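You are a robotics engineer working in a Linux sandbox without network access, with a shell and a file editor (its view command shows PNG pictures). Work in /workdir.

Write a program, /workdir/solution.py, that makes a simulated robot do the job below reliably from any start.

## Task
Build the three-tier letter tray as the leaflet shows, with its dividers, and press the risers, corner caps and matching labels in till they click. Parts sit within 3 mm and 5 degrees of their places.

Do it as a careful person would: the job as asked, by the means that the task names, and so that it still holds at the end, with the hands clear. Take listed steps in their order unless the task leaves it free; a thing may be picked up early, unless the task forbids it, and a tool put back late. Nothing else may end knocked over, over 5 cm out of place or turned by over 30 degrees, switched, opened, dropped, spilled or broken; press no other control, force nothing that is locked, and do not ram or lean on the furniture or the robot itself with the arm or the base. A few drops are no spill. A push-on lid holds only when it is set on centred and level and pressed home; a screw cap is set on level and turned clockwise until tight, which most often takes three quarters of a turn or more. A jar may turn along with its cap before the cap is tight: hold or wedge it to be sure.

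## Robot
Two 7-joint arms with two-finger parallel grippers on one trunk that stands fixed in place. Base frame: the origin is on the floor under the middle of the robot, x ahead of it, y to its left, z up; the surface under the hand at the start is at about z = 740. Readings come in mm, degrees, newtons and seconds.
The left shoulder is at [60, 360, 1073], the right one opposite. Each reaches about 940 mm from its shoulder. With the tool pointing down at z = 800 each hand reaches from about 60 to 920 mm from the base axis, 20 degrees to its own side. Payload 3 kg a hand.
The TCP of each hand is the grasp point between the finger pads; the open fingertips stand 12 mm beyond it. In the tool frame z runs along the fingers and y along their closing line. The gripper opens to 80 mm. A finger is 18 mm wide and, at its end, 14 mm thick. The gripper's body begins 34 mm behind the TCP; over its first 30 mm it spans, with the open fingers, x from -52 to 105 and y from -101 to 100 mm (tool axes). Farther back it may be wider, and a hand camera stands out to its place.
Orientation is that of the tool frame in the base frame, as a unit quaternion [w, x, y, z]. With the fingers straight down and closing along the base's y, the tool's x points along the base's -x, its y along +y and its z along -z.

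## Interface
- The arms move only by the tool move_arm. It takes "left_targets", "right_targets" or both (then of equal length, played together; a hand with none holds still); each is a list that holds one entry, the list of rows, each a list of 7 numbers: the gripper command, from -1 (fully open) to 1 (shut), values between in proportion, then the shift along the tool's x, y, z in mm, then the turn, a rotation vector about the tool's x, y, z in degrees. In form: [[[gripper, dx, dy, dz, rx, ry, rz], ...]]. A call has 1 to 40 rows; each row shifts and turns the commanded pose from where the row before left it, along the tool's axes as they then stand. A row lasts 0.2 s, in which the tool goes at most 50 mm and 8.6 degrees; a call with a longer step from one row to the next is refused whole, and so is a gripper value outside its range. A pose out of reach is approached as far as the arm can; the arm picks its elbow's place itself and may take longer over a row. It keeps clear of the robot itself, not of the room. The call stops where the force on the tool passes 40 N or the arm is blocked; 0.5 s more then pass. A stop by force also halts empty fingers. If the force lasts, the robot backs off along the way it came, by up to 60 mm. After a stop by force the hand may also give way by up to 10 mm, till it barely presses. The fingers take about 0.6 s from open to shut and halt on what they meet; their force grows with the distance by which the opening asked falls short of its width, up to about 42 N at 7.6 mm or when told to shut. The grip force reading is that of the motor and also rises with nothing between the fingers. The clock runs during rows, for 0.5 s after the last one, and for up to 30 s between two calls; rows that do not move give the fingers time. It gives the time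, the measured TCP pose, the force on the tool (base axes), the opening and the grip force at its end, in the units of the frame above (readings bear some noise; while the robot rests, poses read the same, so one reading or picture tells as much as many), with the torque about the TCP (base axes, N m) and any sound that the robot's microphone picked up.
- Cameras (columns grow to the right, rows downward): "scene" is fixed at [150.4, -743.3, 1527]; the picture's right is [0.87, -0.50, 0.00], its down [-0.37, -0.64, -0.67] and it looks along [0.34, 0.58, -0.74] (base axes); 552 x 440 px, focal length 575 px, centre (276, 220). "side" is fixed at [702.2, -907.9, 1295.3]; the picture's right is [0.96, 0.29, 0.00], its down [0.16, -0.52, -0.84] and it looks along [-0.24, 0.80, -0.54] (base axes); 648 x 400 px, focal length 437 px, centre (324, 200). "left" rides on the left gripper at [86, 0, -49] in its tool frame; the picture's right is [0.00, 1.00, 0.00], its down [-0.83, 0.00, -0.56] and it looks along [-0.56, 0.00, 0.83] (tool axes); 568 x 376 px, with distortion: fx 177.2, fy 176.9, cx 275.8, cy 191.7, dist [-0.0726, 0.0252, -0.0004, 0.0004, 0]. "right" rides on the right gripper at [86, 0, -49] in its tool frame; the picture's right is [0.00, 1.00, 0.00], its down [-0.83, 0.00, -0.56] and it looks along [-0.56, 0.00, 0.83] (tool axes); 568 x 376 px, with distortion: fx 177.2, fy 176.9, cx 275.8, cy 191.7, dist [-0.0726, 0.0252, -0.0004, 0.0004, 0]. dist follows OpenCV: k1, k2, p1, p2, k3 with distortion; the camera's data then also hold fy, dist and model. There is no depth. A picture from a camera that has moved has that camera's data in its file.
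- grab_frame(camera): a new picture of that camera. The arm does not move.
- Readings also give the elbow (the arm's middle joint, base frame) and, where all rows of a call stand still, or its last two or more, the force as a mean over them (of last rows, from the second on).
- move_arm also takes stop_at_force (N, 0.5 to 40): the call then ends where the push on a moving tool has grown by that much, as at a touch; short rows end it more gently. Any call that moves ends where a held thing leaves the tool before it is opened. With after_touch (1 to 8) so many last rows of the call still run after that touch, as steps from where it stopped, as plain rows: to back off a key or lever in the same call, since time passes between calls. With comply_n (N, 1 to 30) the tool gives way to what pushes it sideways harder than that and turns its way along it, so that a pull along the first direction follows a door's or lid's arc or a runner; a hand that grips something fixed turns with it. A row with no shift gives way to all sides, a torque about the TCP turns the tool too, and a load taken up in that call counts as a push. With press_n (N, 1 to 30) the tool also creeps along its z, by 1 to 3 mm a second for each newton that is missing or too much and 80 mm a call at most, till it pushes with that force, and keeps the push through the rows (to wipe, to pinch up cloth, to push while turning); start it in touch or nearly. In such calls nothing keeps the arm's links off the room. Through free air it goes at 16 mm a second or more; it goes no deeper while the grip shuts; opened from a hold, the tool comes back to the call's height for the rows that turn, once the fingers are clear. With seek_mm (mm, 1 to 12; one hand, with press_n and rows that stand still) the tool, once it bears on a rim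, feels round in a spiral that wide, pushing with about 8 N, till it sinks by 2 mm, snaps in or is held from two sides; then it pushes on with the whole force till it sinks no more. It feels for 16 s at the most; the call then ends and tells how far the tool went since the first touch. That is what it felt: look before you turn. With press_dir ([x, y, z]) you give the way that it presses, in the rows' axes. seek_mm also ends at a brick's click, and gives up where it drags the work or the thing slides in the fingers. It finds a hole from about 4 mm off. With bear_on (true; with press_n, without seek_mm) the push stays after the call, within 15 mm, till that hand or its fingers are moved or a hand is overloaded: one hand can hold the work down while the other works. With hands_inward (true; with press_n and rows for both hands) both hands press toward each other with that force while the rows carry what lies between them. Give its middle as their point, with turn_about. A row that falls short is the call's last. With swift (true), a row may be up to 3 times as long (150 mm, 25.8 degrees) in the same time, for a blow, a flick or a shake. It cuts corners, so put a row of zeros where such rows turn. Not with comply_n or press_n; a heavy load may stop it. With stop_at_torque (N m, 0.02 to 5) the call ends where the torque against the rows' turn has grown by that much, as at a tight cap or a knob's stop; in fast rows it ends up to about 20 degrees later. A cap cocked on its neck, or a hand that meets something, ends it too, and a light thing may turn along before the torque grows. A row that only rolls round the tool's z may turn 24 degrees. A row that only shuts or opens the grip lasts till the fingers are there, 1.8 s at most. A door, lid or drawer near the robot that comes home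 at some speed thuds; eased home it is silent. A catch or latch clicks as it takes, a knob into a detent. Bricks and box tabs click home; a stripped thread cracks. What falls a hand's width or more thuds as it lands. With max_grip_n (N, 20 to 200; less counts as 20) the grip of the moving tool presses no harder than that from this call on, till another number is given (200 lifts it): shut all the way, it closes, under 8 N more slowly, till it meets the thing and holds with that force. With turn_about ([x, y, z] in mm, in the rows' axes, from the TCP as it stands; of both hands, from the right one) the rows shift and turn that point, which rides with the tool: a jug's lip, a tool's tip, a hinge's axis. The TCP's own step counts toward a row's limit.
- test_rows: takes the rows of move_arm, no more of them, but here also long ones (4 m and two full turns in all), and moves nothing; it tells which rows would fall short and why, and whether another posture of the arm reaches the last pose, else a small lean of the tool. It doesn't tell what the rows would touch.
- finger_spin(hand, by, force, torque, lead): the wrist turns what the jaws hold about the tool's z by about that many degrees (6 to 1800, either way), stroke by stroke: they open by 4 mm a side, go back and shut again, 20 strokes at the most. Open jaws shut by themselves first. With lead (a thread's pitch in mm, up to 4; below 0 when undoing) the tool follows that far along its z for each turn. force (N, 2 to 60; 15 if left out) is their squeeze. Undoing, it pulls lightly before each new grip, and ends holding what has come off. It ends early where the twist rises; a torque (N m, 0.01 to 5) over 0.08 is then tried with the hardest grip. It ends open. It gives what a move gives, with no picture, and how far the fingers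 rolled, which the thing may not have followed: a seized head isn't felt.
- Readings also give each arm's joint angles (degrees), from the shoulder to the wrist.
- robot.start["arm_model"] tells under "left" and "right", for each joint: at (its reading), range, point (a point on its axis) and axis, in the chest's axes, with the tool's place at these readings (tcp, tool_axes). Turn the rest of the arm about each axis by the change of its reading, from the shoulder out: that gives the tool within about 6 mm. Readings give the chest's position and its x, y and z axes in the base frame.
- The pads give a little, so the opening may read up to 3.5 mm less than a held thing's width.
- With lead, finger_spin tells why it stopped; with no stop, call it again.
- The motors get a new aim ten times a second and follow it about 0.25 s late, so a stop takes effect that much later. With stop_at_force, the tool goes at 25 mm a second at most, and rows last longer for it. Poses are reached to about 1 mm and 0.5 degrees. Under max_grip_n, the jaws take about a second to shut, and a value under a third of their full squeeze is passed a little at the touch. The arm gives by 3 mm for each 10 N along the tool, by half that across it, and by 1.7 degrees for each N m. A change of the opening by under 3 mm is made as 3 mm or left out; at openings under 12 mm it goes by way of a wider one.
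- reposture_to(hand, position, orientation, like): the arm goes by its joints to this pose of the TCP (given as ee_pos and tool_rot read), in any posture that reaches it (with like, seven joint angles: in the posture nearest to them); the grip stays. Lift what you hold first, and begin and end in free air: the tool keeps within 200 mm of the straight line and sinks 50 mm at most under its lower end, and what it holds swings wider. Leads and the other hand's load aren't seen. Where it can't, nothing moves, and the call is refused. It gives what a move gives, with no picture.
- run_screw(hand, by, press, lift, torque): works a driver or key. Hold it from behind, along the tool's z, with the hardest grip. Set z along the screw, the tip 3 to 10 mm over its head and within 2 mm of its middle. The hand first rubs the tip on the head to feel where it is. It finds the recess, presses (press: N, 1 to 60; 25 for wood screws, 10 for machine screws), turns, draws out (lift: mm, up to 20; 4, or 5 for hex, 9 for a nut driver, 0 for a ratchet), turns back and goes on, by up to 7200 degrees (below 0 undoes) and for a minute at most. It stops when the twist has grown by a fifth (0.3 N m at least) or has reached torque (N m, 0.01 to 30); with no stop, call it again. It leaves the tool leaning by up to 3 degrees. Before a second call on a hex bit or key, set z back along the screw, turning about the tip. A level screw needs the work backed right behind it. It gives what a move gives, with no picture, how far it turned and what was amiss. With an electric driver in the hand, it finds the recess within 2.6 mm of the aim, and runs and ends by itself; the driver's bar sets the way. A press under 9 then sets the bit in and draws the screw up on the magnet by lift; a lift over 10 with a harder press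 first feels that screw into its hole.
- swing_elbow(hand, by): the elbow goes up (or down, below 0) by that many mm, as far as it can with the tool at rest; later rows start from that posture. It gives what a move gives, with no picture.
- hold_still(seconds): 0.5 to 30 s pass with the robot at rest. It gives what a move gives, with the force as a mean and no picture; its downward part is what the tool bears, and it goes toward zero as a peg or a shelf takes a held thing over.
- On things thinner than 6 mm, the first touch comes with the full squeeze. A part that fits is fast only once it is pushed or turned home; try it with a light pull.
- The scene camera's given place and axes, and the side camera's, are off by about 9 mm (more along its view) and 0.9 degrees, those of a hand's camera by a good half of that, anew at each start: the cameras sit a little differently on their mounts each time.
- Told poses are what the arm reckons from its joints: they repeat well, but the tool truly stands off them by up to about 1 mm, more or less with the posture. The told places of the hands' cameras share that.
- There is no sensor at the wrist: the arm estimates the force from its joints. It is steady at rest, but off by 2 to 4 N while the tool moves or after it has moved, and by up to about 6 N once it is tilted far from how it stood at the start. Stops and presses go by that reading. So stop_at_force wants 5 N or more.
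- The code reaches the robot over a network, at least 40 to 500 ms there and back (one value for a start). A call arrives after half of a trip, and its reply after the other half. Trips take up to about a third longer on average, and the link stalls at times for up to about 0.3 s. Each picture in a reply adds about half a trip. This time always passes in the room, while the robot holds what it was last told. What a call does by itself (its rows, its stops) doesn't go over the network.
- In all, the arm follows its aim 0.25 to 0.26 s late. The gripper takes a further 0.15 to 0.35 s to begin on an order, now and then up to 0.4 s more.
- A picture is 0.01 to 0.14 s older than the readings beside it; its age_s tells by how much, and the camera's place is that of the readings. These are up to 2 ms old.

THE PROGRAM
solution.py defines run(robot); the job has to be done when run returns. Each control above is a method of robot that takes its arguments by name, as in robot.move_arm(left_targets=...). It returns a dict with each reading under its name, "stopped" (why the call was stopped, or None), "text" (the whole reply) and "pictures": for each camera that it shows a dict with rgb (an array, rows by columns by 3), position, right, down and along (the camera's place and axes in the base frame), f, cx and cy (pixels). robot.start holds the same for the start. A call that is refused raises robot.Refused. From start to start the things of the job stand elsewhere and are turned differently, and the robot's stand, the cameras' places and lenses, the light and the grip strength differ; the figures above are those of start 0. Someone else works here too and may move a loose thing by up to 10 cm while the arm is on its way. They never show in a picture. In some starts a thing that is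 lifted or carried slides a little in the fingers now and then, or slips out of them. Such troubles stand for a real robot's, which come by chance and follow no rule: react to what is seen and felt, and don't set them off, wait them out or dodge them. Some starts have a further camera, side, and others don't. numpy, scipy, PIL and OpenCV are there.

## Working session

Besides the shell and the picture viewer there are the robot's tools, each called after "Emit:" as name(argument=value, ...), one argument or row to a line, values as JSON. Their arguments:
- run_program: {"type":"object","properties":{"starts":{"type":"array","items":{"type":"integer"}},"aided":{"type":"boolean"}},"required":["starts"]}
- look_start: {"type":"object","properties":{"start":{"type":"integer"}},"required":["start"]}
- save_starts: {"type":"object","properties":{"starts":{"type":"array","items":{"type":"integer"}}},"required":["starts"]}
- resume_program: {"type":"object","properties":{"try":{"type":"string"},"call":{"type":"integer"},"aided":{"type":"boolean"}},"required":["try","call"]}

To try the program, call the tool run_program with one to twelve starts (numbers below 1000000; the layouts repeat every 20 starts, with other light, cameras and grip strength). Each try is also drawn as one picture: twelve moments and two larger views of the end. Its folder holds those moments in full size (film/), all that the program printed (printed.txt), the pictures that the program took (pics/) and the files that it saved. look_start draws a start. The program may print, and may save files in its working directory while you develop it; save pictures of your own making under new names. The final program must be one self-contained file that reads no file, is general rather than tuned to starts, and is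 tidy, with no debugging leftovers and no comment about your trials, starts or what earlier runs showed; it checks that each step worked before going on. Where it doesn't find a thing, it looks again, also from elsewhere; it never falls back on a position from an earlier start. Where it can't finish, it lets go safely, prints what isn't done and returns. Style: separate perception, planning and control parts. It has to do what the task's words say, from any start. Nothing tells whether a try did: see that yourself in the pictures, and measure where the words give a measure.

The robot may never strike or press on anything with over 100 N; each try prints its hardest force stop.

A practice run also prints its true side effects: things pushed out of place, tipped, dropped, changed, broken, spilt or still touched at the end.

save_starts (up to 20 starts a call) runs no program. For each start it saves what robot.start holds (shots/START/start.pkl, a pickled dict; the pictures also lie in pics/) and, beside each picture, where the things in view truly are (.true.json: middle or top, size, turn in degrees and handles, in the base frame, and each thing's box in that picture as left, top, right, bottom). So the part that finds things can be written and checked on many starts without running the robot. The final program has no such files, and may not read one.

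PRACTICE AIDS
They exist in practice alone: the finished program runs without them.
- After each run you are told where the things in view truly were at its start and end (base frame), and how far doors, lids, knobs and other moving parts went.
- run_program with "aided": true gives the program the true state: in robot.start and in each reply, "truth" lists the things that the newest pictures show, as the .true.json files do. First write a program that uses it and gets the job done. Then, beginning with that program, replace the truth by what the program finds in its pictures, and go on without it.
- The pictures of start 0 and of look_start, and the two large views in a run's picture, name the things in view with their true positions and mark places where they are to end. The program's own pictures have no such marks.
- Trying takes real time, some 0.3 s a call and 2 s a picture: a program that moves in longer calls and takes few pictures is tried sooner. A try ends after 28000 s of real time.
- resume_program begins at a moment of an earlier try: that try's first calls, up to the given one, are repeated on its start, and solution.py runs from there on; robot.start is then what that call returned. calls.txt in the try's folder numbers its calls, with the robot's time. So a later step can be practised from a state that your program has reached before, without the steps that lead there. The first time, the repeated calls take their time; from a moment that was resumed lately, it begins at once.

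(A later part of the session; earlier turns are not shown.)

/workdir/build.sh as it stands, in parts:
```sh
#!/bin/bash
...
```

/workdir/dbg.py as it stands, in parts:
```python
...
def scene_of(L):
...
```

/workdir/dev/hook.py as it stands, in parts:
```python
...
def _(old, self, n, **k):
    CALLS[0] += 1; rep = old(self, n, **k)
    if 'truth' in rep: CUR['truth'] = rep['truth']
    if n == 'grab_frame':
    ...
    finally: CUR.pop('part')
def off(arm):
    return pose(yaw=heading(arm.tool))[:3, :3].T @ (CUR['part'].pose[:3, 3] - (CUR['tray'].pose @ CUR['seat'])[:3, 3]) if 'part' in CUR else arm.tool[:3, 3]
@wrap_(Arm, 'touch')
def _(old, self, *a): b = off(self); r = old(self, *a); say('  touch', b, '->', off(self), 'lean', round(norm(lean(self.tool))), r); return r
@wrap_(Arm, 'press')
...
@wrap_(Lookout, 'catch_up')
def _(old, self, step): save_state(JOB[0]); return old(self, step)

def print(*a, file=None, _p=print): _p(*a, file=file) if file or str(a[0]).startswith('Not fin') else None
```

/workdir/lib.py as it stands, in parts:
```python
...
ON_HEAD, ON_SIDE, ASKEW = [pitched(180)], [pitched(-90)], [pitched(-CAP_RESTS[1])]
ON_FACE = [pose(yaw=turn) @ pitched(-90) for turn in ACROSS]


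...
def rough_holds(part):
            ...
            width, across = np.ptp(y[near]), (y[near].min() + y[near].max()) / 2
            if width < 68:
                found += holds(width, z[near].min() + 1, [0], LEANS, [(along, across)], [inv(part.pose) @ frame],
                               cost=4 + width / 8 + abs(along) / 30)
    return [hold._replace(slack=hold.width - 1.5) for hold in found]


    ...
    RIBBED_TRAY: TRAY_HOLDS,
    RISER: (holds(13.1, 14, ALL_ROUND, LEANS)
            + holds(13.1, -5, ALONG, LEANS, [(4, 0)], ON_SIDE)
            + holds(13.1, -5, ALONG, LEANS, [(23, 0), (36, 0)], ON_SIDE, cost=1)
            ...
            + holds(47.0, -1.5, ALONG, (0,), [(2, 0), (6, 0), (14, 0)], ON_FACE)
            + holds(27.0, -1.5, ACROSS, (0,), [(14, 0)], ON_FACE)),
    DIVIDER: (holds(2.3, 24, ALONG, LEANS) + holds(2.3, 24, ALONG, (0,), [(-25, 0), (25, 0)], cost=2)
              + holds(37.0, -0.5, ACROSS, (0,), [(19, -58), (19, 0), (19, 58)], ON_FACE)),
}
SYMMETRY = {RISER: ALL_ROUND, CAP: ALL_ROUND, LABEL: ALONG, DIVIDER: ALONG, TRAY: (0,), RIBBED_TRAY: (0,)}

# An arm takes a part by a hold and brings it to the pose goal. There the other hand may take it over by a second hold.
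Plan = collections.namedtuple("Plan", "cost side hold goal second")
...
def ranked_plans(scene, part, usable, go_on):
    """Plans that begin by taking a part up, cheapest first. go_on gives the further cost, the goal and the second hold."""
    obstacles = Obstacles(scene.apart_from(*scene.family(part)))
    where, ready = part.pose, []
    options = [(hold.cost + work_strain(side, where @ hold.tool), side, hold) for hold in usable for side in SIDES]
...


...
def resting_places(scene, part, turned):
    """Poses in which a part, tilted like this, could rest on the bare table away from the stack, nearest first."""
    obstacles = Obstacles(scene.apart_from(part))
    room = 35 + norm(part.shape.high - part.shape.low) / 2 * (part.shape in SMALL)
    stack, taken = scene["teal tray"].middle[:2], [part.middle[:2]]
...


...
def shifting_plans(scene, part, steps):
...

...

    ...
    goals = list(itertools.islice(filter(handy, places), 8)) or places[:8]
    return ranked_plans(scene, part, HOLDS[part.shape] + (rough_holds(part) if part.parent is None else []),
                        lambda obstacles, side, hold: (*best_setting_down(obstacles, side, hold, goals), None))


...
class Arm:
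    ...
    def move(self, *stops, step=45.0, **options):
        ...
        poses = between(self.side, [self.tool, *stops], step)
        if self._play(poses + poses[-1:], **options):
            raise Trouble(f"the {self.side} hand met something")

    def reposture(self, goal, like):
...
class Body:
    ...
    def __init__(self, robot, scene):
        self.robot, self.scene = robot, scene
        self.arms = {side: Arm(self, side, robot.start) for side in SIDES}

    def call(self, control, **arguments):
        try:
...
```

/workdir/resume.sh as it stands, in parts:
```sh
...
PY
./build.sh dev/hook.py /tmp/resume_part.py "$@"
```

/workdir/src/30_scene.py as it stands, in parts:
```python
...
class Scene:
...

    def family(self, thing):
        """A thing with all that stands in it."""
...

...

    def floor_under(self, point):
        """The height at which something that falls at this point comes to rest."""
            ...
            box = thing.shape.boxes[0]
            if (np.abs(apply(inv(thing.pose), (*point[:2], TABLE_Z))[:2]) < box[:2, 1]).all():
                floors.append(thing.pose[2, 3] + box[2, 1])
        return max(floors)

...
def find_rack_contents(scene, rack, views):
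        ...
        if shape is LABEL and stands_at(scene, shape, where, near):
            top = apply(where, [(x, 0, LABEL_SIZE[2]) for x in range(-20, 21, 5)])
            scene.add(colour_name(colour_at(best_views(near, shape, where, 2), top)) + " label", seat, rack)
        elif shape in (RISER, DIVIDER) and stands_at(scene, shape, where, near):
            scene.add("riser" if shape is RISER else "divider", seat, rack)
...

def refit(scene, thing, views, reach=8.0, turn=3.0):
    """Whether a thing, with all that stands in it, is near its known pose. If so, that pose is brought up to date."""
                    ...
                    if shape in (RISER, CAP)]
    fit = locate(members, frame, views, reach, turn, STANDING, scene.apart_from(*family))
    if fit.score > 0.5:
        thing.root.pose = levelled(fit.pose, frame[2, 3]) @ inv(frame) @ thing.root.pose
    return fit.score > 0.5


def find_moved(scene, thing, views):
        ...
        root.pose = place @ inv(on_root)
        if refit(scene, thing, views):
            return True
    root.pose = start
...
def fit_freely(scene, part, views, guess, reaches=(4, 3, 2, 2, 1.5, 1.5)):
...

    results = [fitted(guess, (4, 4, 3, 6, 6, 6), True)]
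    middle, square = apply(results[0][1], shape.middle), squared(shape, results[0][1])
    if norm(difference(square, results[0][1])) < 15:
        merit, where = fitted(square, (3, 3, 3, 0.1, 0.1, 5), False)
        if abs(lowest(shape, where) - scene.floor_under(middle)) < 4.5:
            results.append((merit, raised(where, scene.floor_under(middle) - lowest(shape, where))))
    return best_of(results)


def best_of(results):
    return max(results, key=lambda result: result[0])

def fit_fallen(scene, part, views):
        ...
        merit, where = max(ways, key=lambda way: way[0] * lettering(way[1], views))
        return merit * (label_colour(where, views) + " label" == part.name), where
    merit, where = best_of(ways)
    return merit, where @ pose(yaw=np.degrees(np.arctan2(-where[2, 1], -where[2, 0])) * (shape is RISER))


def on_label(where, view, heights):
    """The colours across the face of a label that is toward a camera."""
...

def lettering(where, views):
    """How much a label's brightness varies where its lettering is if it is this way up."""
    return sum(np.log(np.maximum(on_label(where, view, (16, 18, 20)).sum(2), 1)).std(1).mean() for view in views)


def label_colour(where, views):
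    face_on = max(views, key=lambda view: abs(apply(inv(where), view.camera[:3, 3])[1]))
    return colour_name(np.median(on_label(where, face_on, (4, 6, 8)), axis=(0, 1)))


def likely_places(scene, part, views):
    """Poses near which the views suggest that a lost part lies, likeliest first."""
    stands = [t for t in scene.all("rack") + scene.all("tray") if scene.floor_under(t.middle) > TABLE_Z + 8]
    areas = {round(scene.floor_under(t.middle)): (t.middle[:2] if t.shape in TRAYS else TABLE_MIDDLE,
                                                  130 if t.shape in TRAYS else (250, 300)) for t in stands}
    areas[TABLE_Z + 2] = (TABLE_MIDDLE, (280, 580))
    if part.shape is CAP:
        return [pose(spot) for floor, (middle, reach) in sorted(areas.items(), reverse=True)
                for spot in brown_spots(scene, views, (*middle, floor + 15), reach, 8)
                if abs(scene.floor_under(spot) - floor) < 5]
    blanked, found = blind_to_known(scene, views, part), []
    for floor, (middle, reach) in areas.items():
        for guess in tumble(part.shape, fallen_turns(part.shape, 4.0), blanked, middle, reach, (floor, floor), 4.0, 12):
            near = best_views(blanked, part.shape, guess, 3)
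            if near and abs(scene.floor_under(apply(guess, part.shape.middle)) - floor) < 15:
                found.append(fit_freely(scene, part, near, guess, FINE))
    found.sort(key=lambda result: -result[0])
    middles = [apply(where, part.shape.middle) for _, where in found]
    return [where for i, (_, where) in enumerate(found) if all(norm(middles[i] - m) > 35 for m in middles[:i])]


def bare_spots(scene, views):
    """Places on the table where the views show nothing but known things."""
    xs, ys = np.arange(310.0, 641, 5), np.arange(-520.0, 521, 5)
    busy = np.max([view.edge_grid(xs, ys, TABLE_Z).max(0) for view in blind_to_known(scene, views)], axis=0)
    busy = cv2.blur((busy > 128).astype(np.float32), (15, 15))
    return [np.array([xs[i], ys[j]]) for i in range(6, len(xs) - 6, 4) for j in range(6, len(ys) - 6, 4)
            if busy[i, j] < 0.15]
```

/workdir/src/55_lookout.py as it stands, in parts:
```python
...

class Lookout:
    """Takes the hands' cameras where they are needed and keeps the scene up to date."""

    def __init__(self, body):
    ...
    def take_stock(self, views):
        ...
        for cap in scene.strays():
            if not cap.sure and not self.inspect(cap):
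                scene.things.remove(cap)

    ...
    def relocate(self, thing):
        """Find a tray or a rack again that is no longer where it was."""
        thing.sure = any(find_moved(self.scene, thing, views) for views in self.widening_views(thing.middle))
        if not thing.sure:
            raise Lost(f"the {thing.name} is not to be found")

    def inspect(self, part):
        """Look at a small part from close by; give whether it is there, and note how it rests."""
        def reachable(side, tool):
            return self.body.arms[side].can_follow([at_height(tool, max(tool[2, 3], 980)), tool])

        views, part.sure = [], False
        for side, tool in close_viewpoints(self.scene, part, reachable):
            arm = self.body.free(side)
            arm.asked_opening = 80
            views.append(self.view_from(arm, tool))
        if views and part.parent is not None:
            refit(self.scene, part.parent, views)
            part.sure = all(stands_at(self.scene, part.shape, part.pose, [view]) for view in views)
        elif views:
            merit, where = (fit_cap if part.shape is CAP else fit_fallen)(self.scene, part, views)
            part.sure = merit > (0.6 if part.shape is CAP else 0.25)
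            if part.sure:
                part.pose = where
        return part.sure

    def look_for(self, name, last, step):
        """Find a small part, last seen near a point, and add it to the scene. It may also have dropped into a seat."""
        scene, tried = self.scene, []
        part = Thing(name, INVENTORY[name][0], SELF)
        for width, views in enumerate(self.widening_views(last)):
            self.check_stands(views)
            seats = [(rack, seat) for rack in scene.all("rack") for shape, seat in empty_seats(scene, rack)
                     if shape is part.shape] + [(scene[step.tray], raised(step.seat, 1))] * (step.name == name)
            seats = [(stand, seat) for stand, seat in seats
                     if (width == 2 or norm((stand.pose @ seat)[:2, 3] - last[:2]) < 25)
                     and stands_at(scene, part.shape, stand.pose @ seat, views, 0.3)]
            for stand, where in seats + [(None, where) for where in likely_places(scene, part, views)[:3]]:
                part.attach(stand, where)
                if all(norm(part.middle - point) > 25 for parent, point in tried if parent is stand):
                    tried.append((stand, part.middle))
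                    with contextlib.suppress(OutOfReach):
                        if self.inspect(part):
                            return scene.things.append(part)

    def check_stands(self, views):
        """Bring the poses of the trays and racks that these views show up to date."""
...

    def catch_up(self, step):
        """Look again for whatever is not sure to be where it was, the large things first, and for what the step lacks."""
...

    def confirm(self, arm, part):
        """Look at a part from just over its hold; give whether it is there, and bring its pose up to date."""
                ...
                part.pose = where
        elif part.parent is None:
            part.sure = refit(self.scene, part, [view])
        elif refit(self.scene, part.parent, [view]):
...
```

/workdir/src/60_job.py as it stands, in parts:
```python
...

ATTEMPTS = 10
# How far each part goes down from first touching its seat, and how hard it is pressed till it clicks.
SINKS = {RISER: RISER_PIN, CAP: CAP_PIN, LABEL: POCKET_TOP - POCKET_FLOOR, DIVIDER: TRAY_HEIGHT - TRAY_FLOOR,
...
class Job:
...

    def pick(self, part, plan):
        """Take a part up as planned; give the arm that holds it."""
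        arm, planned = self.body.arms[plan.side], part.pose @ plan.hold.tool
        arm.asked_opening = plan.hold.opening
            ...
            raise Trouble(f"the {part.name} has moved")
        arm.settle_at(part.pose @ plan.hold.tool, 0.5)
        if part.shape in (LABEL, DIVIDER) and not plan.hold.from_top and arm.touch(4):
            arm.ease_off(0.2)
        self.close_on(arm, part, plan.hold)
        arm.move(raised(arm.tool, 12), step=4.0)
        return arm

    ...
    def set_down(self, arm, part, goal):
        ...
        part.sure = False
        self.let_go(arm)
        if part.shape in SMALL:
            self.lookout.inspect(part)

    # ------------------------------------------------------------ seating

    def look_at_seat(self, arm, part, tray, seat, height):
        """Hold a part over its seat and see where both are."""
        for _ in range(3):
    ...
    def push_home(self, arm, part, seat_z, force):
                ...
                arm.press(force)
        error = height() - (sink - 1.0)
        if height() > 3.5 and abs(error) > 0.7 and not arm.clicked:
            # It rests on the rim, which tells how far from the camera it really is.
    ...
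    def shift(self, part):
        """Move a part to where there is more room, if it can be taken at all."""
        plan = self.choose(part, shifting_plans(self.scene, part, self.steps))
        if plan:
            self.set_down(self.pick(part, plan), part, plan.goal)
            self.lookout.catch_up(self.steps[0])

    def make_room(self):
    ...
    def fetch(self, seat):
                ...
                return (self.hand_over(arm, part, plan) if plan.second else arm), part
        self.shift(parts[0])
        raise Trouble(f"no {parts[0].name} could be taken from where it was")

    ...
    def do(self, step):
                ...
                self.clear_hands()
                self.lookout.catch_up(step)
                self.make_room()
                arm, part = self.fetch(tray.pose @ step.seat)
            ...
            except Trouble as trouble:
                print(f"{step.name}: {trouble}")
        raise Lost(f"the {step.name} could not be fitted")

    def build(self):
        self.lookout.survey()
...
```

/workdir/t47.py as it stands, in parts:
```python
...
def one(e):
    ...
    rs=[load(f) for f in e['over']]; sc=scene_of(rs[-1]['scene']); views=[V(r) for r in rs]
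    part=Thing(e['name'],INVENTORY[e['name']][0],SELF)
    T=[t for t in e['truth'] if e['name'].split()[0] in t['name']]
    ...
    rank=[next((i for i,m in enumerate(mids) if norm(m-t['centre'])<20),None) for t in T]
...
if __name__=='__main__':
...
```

```bash
cd /workdir && cat > t51.py <<'E'
from dbg import *
import sys
R={r['id']:r for r in load('t48.pkl')}
for k in sys.argv[1:]:
    r=R[k]; rs=[load(f) for f in r['fs']]; views=[V(x) for x in rs]; w=r['w']; sc=scene_of(rs[-1]['scene'])
    sc.things=[t for t in sc.things if not(t.shape is LABEL and t.parent is None and norm(t.middle-r['m'])<50)]
    part=Thing(r['name'],LABEL,w); b=blind_to_known(sc,views)
    print(k,r['m'],tilt_of(w).round(),[(np.median(on_label(w,v,(4,6,8)),axis=(0,1)).round(),apply(inv(w),v.camera[:3,3]).round()) for v in views])
    for way in (w,w@twist([0,0,28,0,180,0])):
        m,x=fit_freely(sc,part,b,way); print('   ',round(m,2),lettering(x,views).round(2),apply(x,LABEL.middle),tilt_of(x).round())
E
python t51.py 4:151 4:300 0:656 16:492 8:1307 | sed 's/array//g'; python t49.py 0:656 16:492 8:1307
```

```text
4:151 [363.46 127.86 754.02] 0.0 [(([53., 58., 43.], dtype=float32), ([-51.,  29.,  97.])), (([78., 94., 91.], dtype=float32), ([-48., -28., 111.]))]
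    0.38 0.34 [363.48 127.85 754.02] 0.0
    0.32 0.18 [363.62 127.81 754.02] 180.0
4:300 [363.22 128.2  754.01] 0.0 [(([42., 48., 36.], dtype=float32), ([-50.,  36.,  94.])), (([80., 92., 89.], dtype=float32), ([-48., -20., 111.]))]
    0.42 0.39 [363.21 128.2  754.01] 0.0
    0.35 0.14 [363.25 128.21 754.02] 180.0
0:656 [506.18  84.94 745.31] 99.0 [(([228., 207., 160.], dtype=float32), ([ 59., 236.,  -3.])), (([233., 208., 157.], dtype=float32), ([-39., 246., -18.]))]
    0.21 0.36 [504.44  83.42 752.84] 93.0
    0.24 0.04 [504.24  88.26 751.23] 82.0
16:492 [319.31 226.   757.01] 80.0 [(([ 40., 114.,  97.], dtype=float32), ([ 46., 105.,  28.])), (([ 34., 106.,  91.], dtype=float32), ([-1., 79., 79.]))]
    0.42 0.65 [319.32 226.   757.02] 80.0
    0.18 0.05 [319.71 223.58 756.51] 90.0
8:1307 [344.2  115.15 905.7 ] 168.0 [(([113., 100.,  68.], dtype=float32), ([-38.,  -2., -60.])), (([165., 154., 112.], dtype=float32), ([  4., -31., -68.]))]
    0.38 0.2 [344.19 115.15 905.68] 168.0
    0.36 0.2 [344.19 115.14 905.69] 12.0
```

View /workdir/v/a.png

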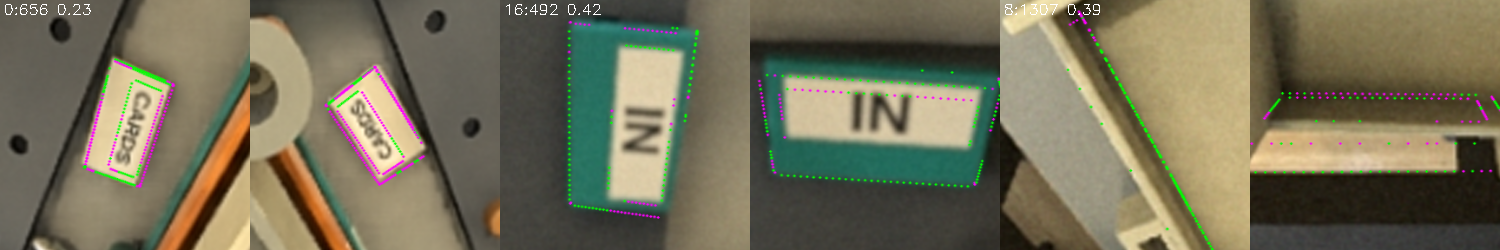

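```bash
cd /workdir && cat > e6.py <<'E'
from ed import *
cut(S,"    results = [fitted(guess, (4, 4, 3, 6, 6, 6), True)]","def best_of(",'''    results = [fitted(guess, (4, 4, 3, 6, 6, 6), True)]
    for start in (guess, results[0][1]):
        middle, square = apply(start, shape.middle), squared(shape, start)
        floor = scene.floor_under(middle, part)
        if norm(difference(square, start)) < 15:
            merit, where = fitted(resting(shape, square, middle[:2], floor), (3, 3, 0.5, 0.1, 0.1, 5), False)
            results.append((merit, raised(where, floor - lowest(shape, where))))
    return best_of(results)


''')
sub(S,("    def floor_under(self, point):","    def floor_under(self, point, falling=None):"),
("""            if (np.abs(apply(inv(thing.pose), (*point[:2], TABLE_Z))[:2]) < box[:2, 1]).all():
""","""            if thing is not falling and (np.abs(apply(inv(thing.pose), (*point[:2], TABLE_Z))[:2]) < box[:2, 1]).all():
"""),
("""    merit, where = best_of(ways)
""","""    merit, where = best_of(ways) if shape is RISER else max(ways, key=lambda way: way[1][2, 2] + way[0])
"""),
("def refit(scene, thing, views, reach=8.0, turn=3.0):","def refit(scene, thing, views, reach=8.0, support=0):"),
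("""    fit = locate(members, frame, views, reach, turn, STANDING, scene.apart_from(*family))
    if fit.score > 0.5:
        thing.root.pose = levelled(fit.pose, frame[2, 3]) @ inv(frame) @ thing.root.pose
    return fit.score > 0.5
""","""    fit = locate(members, frame, views, reach, 3.0, STANDING, scene.apart_from(*family))
    found = fit.score > 0.5 and fit.support > support
    if found:
        thing.root.pose = levelled(fit.pose, frame[2, 3]) @ inv(frame) @ thing.root.pose
    return found
"""),("        if refit(scene, thing, views):\n            return True","        if refit(scene, thing, views, support=150):\n            return True"))
cut(S,"def on_label(","def likely_places(",'''def lettering(where, views):
    """How much a label's brightness varies along the line where its lettering is if it is this way up."""
    total = 0
    for view in views:
        face = LABEL_SIZE[1] / 2 * np.sign(apply(inv(where), view.camera[:3, 3])[1])
        lines = apply(where, [[(x, face, z) for x in np.arange(-16, 16.1, 0.7)] for z in (16, 18, 20)])
        total += np.log(np.maximum(view.sample(view.project(lines)).sum(2), 1)).std(1).mean()
    return total


def label_name(where, views):
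    """Which label it is, by the colour of the bare side that is uppermost."""
    _, y, z = where[2, :3]
    bare = (0, LABEL_SIZE[2] * (z > 0)) if abs(z) > abs(y) else (LABEL_SIZE[1] / 2 * np.sign(y), 5)
    return colour_name(colour_at(views, apply(where, [(x, *bare) for x in range(-20, 21, 5)]))) + " label"


def find_loose_tray(scene, tray, views):
    """Whether a tray that is not in the stack is found near its known place. It may lie aslant on other things."""
    blanked, slopes = blind_to_known(scene, views, tray), range(-40, 41, 8)
    turns = [twist([0, 0, 0, x, y, 0]) @ pose(yaw=yaw_of(tray.pose) + yaw)
             for x, y, yaw in itertools.product(slopes, slopes, range(-42, 43, 7)) if np.hypot(x, y) < 45]
    guesses = []
    for rough in tumble(tray.shape, turns, blanked, tray.middle, 140, (TABLE_Z, TABLE_Z + 100), 8.0, 2):
        turns = [nudged(rough, [0, 0, 0, *turn]) for turn in itertools.product((-6, -3, 0, 3, 6), repeat=3)]
        guesses += tumble(tray.shape, turns, blanked, apply(rough, tray.shape.middle), 15,
                          lowest(tray.shape, rough) + np.array([-20, 20]), 3.0, 1)
    if find_moved(scene, tray, views):
        guesses.append(tray.pose)
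    merit, where = best_of(fit_freely(scene, tray, blanked, guess, COARSE) for guess in guesses)
    if merit > 0.35:
        tray.pose = where
    return merit > 0.35


def sits_level(scene, tray, view):
    """Whether a tray has come down on all four of its risers."""
    fit = Fit([(tray.shape, SELF)], tray.pose, [view], (2, 2, 4, 3, 3, 1), COARSE, scene.apart_from(tray))
    corners = [(*corner, TRAY_HEIGHT) for corner in CORNERS]
    return fit.score > 0.5 and (apply(fit.pose, corners) - apply(tray.pose, corners))[:, 2].max() < 6


''')
sub(S,('''(label_colour(where, views) + " label" == part.name)''','''(label_name(where, views) == part.name)'''),
("""            top = apply(where, [(x, 0, LABEL_SIZE[2]) for x in range(-20, 21, 5)])
            scene.add(colour_name(colour_at(best_views(near, shape, where, 2), top)) + " label", seat, rack)
""","""            scene.add(label_name(where, best_views(near, shape, where, 2)), seat, rack)
"""),
("""    def family(self, thing):""",'''    def stack(self):
        """The trays that are in the letter tray, from the bottom up."""
        return [thing for thing in self.family(self["teal tray"]) if thing.shape in TRAYS]

    def family(self, thing):'''))
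# planning
sub(P,("""ON_FACE = [pose(yaw=turn) @ pitched(-90) for turn in ACROSS]
""","""ON_FACE, ON_END = ([pose(yaw=turn) @ pitched(-90) for turn in turns] for turns in (ACROSS, ALONG))
"""),
("""            if width < 68:
                found += holds(width, z[near].min() + 1, [0], LEANS, [(along, across)], [inv(part.pose) @ frame],
                               cost=4 + width / 8 + abs(along) / 30)
""","""            deepest = max(z[near].min() + 1, z.max() - 36)
            for tips in {deepest, max(deepest, z[near].max() - 9)} if width < 68 else ():
                found += holds(width, tips, [0], LEANS + (36, 46), [(along, across)], [inv(part.pose) @ frame],
                               cost=4 + width / 8 + abs(along) / 30 + (tips - deepest) / 5)
"""),
("""    RISER: (holds(13.1, 14, ALL_ROUND, LEANS)
""","""    RISER: (holds(13.1, 14, ALL_ROUND, LEANS) + holds(13.1, -12, ALL_ROUND, rests=ON_HEAD, cost=1)
"""),
("""            + holds(27.0, -1.5, ACROSS, (0,), [(14, 0)], ON_FACE)),
""","""            + holds(27.0, -1.5, ACROSS, (0,), [(14, 0)], ON_FACE)
            + holds(4.1, -9, ALONG, rests=ON_HEAD) + holds(4.1, 14, ALONG, (0,), [(10, 0)], ON_END)),
"""),
("    obstacles = Obstacles(scene.apart_from(*scene.family(part)))\n","    obstacles = Obstacles(scene.apart_from(part))\n"),
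("""    return ranked_plans(scene, part, HOLDS[part.shape] + (rough_holds(part) if part.parent is None else []),
                        lambda obstacles, side, hold: (*best_setting_down(obstacles, side, hold, goals), None))
""",'''    return ranked_plans(scene, part, all_holds(part),
                        lambda obstacles, side, hold: (*best_setting_down(obstacles, side, hold, goals), None))


def sliding_plans(scene, part):
    """Plans that slide the stack, by its top tray, just so far off a part that a hand has room to take that part."""
    base, top = scene.stack()[0], scene.stack()[-1]
    around, beside = Obstacles(scene.apart_from(part, *scene.family(base))), apply(part.pose, part.shape.wires)

    def gap(shift):
        return base.shape.distance(apply(inv(shifted(base.pose, shift)), beside))

    def go_on(obstacles, side, hold):
        return work_strain(side, goal @ hold.tool), goal, None

    for length, yaw in itertools.product((20, 40, 65, 95, 130), range(0, 360, 45)):
        shift = (base.pose @ pose(yaw=yaw))[:3, 0] * length
        way = np.linspace(0, 1, 2 + length // 15)[1:, None] * shift
        if all(around.gap(base.shape, shifted(base.pose, s)) > -0.1 and gap(s) > gap(0 * s) - 1 for s in way):
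            future, goal = scene.copy(), shifted(top.pose, shift)
            future["teal tray"].pose = shifted(base.pose, shift)
            twin = future.things[scene.things.index(part)]
            if any(ranked_plans(future, twin, all_holds(part), lambda *_: (0, None, None))):
                yield from ranked_plans(scene, top, HOLDS[top.shape], go_on)
'''),
("""# An arm takes a part by a hold""",'''
def all_holds(part):
    return HOLDS[part.shape] + (rough_holds(part) if part.parent is None and part.shape in SMALL else [])


# An arm takes a part by a hold'''),
("""TRAY: (0,), RIBBED_TRAY: (0,)}

""","""TRAY: (0,), RIBBED_TRAY: (0,)}

"""))
# lookout
sub(L,("""        thing.sure = any(find_moved(self.scene, thing, views) for views in self.widening_views(thing.middle))
""","""        find = find_loose_tray if thing.shape in TRAYS and thing not in self.scene.stack() else find_moved
        thing.sure = any(find(self.scene, thing, views) for views in self.widening_views(thing.middle))
"""),("""            if not cap.sure and not self.inspect(cap):
""","""            if not cap.sure and self.inspect(cap) < 1:
"""))
cut(L,"    def inspect(self","    def check_stands(",'''    def inspect(self, part):
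        """Look at a small part from close by and note how it rests. Give how clearly it shows: from 1 on it is sure."""
        def reachable(side, tool):
            return self.body.arms[side].can_follow([at_height(tool, max(tool[2, 3], 980)), tool])

        views, clearness, part.sure = [], 0, False
        for side, tool in close_viewpoints(self.scene, part, reachable):
            arm = self.body.free(side)
            arm.asked_opening = 80
            views.append(self.view_from(arm, tool))
        if views and part.parent is not None:
            refit(self.scene, part.parent, views)
            clearness = all(stands_at(self.scene, part.shape, part.pose, [view]) for view in views)
        elif views:
            merit, where = (fit_cap if part.shape is CAP else fit_fallen)(self.scene, part, views)
            clearness = merit / (0.6 if part.shape is CAP else 0.45)
            if clearness > FAINT:
                part.pose = where
        part.sure = clearness >= 1
        return clearness

    def look_for(self, name, last, steps):
        """Find a small part, last seen near a point, and add it to the scene. It may also have dropped into a seat."""
        scene, shape, tried = self.scene, INVENTORY[name][0], []
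        for width, views in enumerate(self.widening_views(last)):
            self.check_stands(views)
            seats = [(rack, seat) for rack in scene.all("rack") for kind, seat in empty_seats(scene, rack) if kind is shape]
            seats += [(scene[s.tray], raised(s.seat, 1)) for s in steps if (s.name, s.tray) == (name, steps[0].tray)]
            seats = [(stand, seat) for stand, seat in seats
                     if (width == 2 or norm((stand.pose @ seat)[:2, 3] - last[:2]) < 30)
                     and stands_at(scene, shape, stand.pose @ seat, views, 0.3)]
            places = likely_places(scene, Thing(name, shape, pose(last)), views)[:4]
            for stand, where in seats + [(None, where) for where in places]:
                part = Thing(name, shape, where, stand)
                if all(norm(part.middle - other.middle) > 20 for _, other in tried if other.parent is stand):
                    with contextlib.suppress(OutOfReach):
                        tried.append((self.inspect(part), part))
                    if part.sure and tried and tried[-1][1] is part:
                        return scene.things.append(part)
        clearness, part = best_of(tried + [(0, None)])
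        if clearness > FAINT:
            part.sure = True
            scene.things.append(part)

''')
cut(L,"    def catch_up(self","    def confirm(",'''    def catch_up(self, steps):
        """Look again for whatever is not sure to be where it was, large things first, and for what the next step lacks."""
        for thing in sorted(self.scene.things, key=lambda thing: thing.shape in SMALL):
            if not thing.sure and thing.shape in SMALL:
                self.scene.things.remove(thing)
                self.look_for(thing.name, thing.middle, steps)
            elif not thing.sure:
                self.relocate(thing)
        if not self.scene.spare(steps[0].name):
            self.look_for(steps[0].name, np.array([*TABLE_MIDDLE, TABLE_Z]), steps)
        if not self.scene.spare(steps[0].name):
            raise Lost(f"the {steps[0].name} is not to be found")

''')
sub(L,("        elif part.parent is None:\n            part.sure = refit(","        elif part.parent is None or part.shape in TRAYS:\n            part.sure = refit("),
("\n\nclass Lookout:","\nFAINT = 0.75                # a part that shows this clearly will do if no better one is found\n\n\nclass Lookout:"),
("                    if part.sure and tried and tried[-1][1] is part:","                    if part.sure:"))
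sub(S,("""    found.sort(key=lambda result: -result[0])
    middles""","""    found.sort(key=lambda result: -result[0] - 0.15 * (norm((result[1] - part.pose)[:2, 3]) < 90))
    middles"""),('''"""Poses near which the views suggest that a lost part lies, likeliest first."""''','''"""Poses near which the views suggest that a lost part lies, likeliest first. Most do not go far."""'''))
# control
sub(C,("""        if self._play(poses + poses[-1:], **options):
            raise""","""        if self._play(poses + poses[-1:], **options):
            self.body.bumps += not options
            raise"""),("""        self.arms = {side: Arm(self, side, robot.start) for side in SIDES}
""","""        self.arms = {side: Arm(self, side, robot.start) for side in SIDES}
        self.bumps = 0              # how often a hand has met something where there should have been free air
"""))
# job
sub(J,("""    def pick(self, part, plan):
        \"\"\"Take a part up as planned; give the arm that holds it.\"\"\"
""","""    def reach_for(self, part, plan):
        \"\"\"Bring the open fingers round a part as planned; give that arm.\"\"\"
"""),("""        arm.settle_at(part.pose @ plan.hold.tool, 0.5)
        if part.shape in""","""        arm.settle_at(part.pose @ plan.hold.tool, 0.5)
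        return arm

    def pick(self, part, plan):
        arm = self.reach_for(part, plan)
        if part.shape in"""),
("""        \"\"\"Move a part to where there is more room, if it can be taken at all.\"\"\"
        plan = self.choose(part, shifting_plans(self.scene, part, self.steps))
        if plan:
            self.set_down(self.pick(part, plan), part, plan.goal)
            self.lookout.catch_up(self.steps[0])
""","""        \"\"\"Move a part to where there is more room; give whether it could be taken at all.\"\"\"
        plan = self.choose(part, shifting_plans(self.scene, part, self.steps))
        if plan:
            self.set_down(self.pick(part, plan), part, plan.goal)
            self.lookout.catch_up(self.steps)
        return plan is not None

    def slide_stack(self, part):
        \"\"\"Slide the stack off a part that it hems in.\"\"\"
        base, top = self.scene.stack()[0], self.scene.stack()[-1]
        plan = self.choose(top, sliding_plans(self.scene, part))
        if plan:
            way = (plan.goal - top.pose)[:3, 3]
            arm = self.reach_for(top, plan)
            arm.hold, start, top.sure, part.sure = plan.hold, arm.tool, False, False
            arm.grip(0)
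            try:
                arm.move(shifted(arm.tool, way), step=4.0, stop_at_force=15)
            finally:
                base.pose = shifted(base.pose, (arm.tool - start)[:3, 3] * (1, 1, 0))
                self.let_go(arm)
"""),("""        self.shift(parts[0])
        raise""","""        if not self.shift(parts[0]):
            self.slide_stack(parts[0])
        raise"""),("self.lookout.catch_up(step)\n","self.lookout.catch_up(self.steps)\n"),
("""                print(f"{step.name}: {trouble}")
""","""                print(f"{step.name}: {trouble}")
                if self.body.bumps > MOST_BUMPS:
                    break
"""),("ATTEMPTS = 10\n","ATTEMPTS, MOST_BUMPS = 12, 4\n"),
("""        self.let_go(arm)
        refit(self.scene, tray, [arm.look()])
""","""        self.let_go(arm)
        view = arm.look()
        refit(self.scene, tray, [view])
        if part.shape in TRAYS and not sits_level(self.scene, part, view):
            part.attach(None)
            part.fitted = part.sure = False
            raise Trouble(f"the {part.name} does not sit on all its risers")
"""),
("""        error = height() - (sink - 1.0)
""","""        if height() < 2 and not arm.clicked:
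            # A part that is right down is not pulled out again, which would lift its tray.
            return refit_held(self.scene, part, arm.look()) and height() < 2
        error = height() - (sink - 1.0)
"""))
sub('dev/hook.py',("def _(old, self, step): save_state(JOB[0]); return old(self, step)","""def _(old, self, step): save_state(JOB[0]); return old(self, step)
@wrap_(G, 'sits_level')
def _(old, scene, tray, view):
    fit = Fit([(tray.shape, SELF)], tray.pose, [view], (2, 2, 4, 3, 3, 1), COARSE, scene.apart_from(tray)); c = [(*k, 30) for k in CORNERS]
    say('  level', (apply(fit.pose, c) - apply(tray.pose, c))[:, 2], round(fit.score, 2)); return old(scene, tray, view)
@wrap_(G, 'find_loose_tray')
def _(old, scene, tray, views): r = old(scene, tray, views); say('  loose', tray.name, r, tray.middle, 'tilt', round(tilt_of(tray.pose)), 'yaw', round(yaw_of(tray.pose))); return r
@wrap_(Job, 'slide_stack')
def _(old, self, part): p = self.scene['teal tray'].middle; old(self, part); say('TROUBLE SLID', (self.scene['teal tray'].middle - p).round()[:2])"""),
("def _(old, self, *a): b = off(self); r = old(self, *a); say('  touch', b, '->', off(self), 'lean', round(norm(lean(self.tool))), r); return r",
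 "def _(old, self, *a): b = off(self); q = CUR['rep'][self.side + '_ft_torque']; y = yawoff(self); r = old(self, *a); say('  touch', b, '->', off(self), 'lean', round(norm(lean(self.tool))), r, 'yaw', y, yawoff(self), 'T', (np.array(CUR['rep'][self.side + '_ft_torque']) - q) @ self.tool[:3, :3]); return r"),
("def off(arm):","def yawoff(arm): return round((difference(CUR['part'].pose, CUR['tray'].pose @ CUR['seat'])[5] + 90) % 180 - 90, 2) if 'part' in CUR else 0\ndef off(arm):"),
("    if 'truth' in rep:","    if 'left_ft_torque' in rep: CUR['rep'] = rep\n    if 'truth' in rep:"))
E
python e6.py && ./build.sh && python -c "import lib" && grep -n "turn=" src/30_scene.py src/55_lookout.py src/60_job.py; export OMP_NUM_THREADS=1 OPENBLAS_NUM_THREADS=1; timeout 578 python t48.py | awk '/^no truth/{print;next} NR>1{printf "%s %s %s %s%s%s t%s/%s | ",$1,$2,$(NF-7),$(NF-6),$(NF-5),$(NF-4),$(NF-2),$(NF-1)}'
```

```text
0:208 riser 0.64 [1,1,0] t90/90 | 0:234 riser 0.81 [0,0,0] t90/90 | 0:395 riser 0.67 [0,0,0] t90/90 | 0:491 riser 0.76 [0,0,-2] t90/90 | 10:187 riser 0.86 [-1,0,0] t90/90 | 12:91 teal 0.71 [0,-1,0] t0/0 | 12:236 teal 0.77 [0,0,0] t0/0 | 12:875 divide 0.46 [-1,0,1] t90/90 | 14:158 riser 0.65 [-1,1,-1] t60/59 | 14:916 riser 0.13 [9,10,3] t136/59 | 16:93 teal 0.53 [0,0,0] t90/90 | 16:233 riser 0.38 [-1,1,1] t0/0 | 16:492 teal 0.42 [-1,0,0] t80/90 | 4:101 teal 0.53 [0,-1,0] t0/0 | 4:151 teal 0.39 [0,0,0] t0/0 | 4:213 teal 0.64 [0,0,0] t0/0 | 4:300 teal 0.43 [0,0,0] t0/0 | 4:547 orange 0.62 [0,0,1] t90/90 | 4:732 orange 0.65 [0,0,1] t90/90 | 4:838 orange 0.74 [0,0,0] t0/0 | 7:95 riser 0.6 [0,0,1] t0/0 | 7:354 riser 0.67 [0,1,0] t90/90 | 7:380 riser 0.84 [0,0,0] t90/90 | 7:486 orange 0.82 [0,0,0] t0/0 | 7:810 riser 0.83 [0,0,-2] t90/90 | 7:835 riser 0.79 [1,0,0] t90/90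 | 7:913 riser 0.84 [1,0,0] t90/90 | 7:1494 divide 0.64 [0,1,0] t90/90 | 8:206 riser 0.75 [-3,-1,-2] t90/90 | 8:267 riser 0.74 [0,0,1] t180/180 | 8:542 riser 0.75 [0,-1,0] t90/90 | 8:1118 riser 0.79 [-1,0,1] t0/0 | no truth: 0:656c:0.91 7:1701d:0.77 8:1291c:0.72 8:1349c:0.70 10:476c:0.63 14:1088c:0.55 0:664c:0.44 8:1307c:0.39 0:600c:0.37 0:592c:0.35 8:1367c:0.33 7:157r:0.32 14:924r:0.27 8:1463c:0.25 16:268r:0.23 14:971r:0.23 14:724o:0.22 14:220r:0.22 8:1299c:0.21
```

```bash
cd /workdir && ./build.sh && python -c "import lib" && sed -i "s/part=Thing(e\['name'\],INVENTORY\[e\['name'\]\]\[0\],SELF)/part=Thing(e['name'],INVENTORY[e['name']][0],pose(e['at']))/; s/\[round(M\[id(p)\],2) for p in P\[:3\]\]/[round(float(M[id(p)]),2) for p in P[:2]]/" t47.py; export OMP_NUM_THREADS=1 OPENBLAS_NUM_THREADS=1; timeout 560 python t47.py | cut -c1-70 | paste - -
```

```text
0:95 riser rank [None] [0.22, 0.09] [442, 62, 771] 14s	0:187 riser rank [0] [0.5, 0.35] [581, 78, 747] 15s
0:374 riser rank [0] [0.4, 0.16] [435, 74, 747] 17s	0:470 riser rank [0] [0.4, 0.23] [532, -61, 823] 14s
0:571 cream label rank [] [0.54, 0.43] [422, 77, 754] 13s	10:158 riser rank [0] [0.54, 0.28] [565, 116, 747] 15s
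10:447 cream label rank [] [0.52, 0.37] [402, 207, 778] 12s	12:58 teal label rank [0] [0.71, 0.34] [330, 207, 768] 11s
12:493 orange label rank [0] [0.63, 0.56] [255, -140, 754] 11s	12:854 divider rank [0] [0.57, 0.22] [489, 127, 742] 18s
14:137 riser rank [None] [0.31, 0.14] [361, 120, 761] 14s	14:418 orange label rank [None] [0.26, 0.37] [349, -44, 831] 7s
14:1058 cream label rank [] [0.37, 0.19] [317, -1, 764] 9s	16:64 teal label rank [0] [0.36, 0.3] [320, 226, 757] 9s
16:129 riser rank [None] [0.13, 0.22] [434, -85, 747] 14s	16:469 orange label rank [0] [0.65, 0.33] [351, -70, 754] 12s
4:60 teal label rank [0] [0.57, 0.3] [363, 128, 754] 10s	4:526 orange label rank [0] [0.46, 0.22] [257, 22, 743] 12s
4:559 riser rank [1] [0.25, 0.22] [367, 131, 747] 17s	4:709 cream label rank [] [0.62, 0.48] [384, 197, 768] 13s
7:74 riser rank [0] [0.62, 0.18] [409, 64, 771] 15s	7:333 riser rank [2, 0] [0.37, 0.36] [590, -155, 747] 18s
7:454 orange label rank [0] [0.77, 0.47] [359, -110, 754] 10s	7:788 riser rank [0, None] [0.6, 0.07] [417, 7, 823] 14s
7:990 cream label rank [] [0.53, 0.27] [360, -110, 754] 10s	7:1473 divider rank [None, 0] [0.73, 0.25] [544, -238, 756] 19s
8:177 riser rank [0] [0.35, 0.06] [355, 78, 751] 15s	8:597 riser rank [0] [0.89, 0.2] [384, -44, 771] 14s
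8:1270 cream label rank [] [0.77, 0.26] [386, 239, 768] 14s	
```

```bash
cd /workdir && cat > t52.py <<'E'
from dbg import *
import glob,time,re
# states of run 023 in which no plan was found for a stray
for d in sorted(glob.glob('runs/023_*')):
    seen=set()
    for m in re.finditer(r'\[(\d+)\] TROUBLE no (.*?) could be taken',open(d+'/log.txt').read()):
        f=d+f'/state{int(m[1]):04d}.pkl'
        if not glob.glob(f): continue
        sc,steps=state_scene(f)
        P=[p for p in sc.strays() if p.name==m[2] and p.sure and steps[0].name==p.name]
        if not P or tuple(P[0].middle.round(-1)) in seen: continue
        p=P[0]; seen.add(tuple(p.middle.round(-1))); t=time.time()
        a=next(iter(shifting_plans(sc,p,steps)),None); t1=time.time()-t
        b=None if a else next(iter(sliding_plans(sc,p)),None)
        print(d[14:],m[1],p.name,p.middle.round(),'tiers',len(sc.stack()),'shift',a and (round(a.cost,1),round(norm(lean(p.pose@a.hold.tool)))),'slide',b and ((b.goal-sc.stack()[-1].pose)[:2,3].round(),b.side,round(b.cost,1)),round(t1),round(time.time()-t))
E
export OMP_NUM_THREADS=1 OPENBLAS_NUM_THREADS=1; timeout 560 python t52.py | sed 's/np.float64//g; s/array//g'
```

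```text
12 933 divider [489. 127. 741.] tiers 3 shift None slide None 2 6
```

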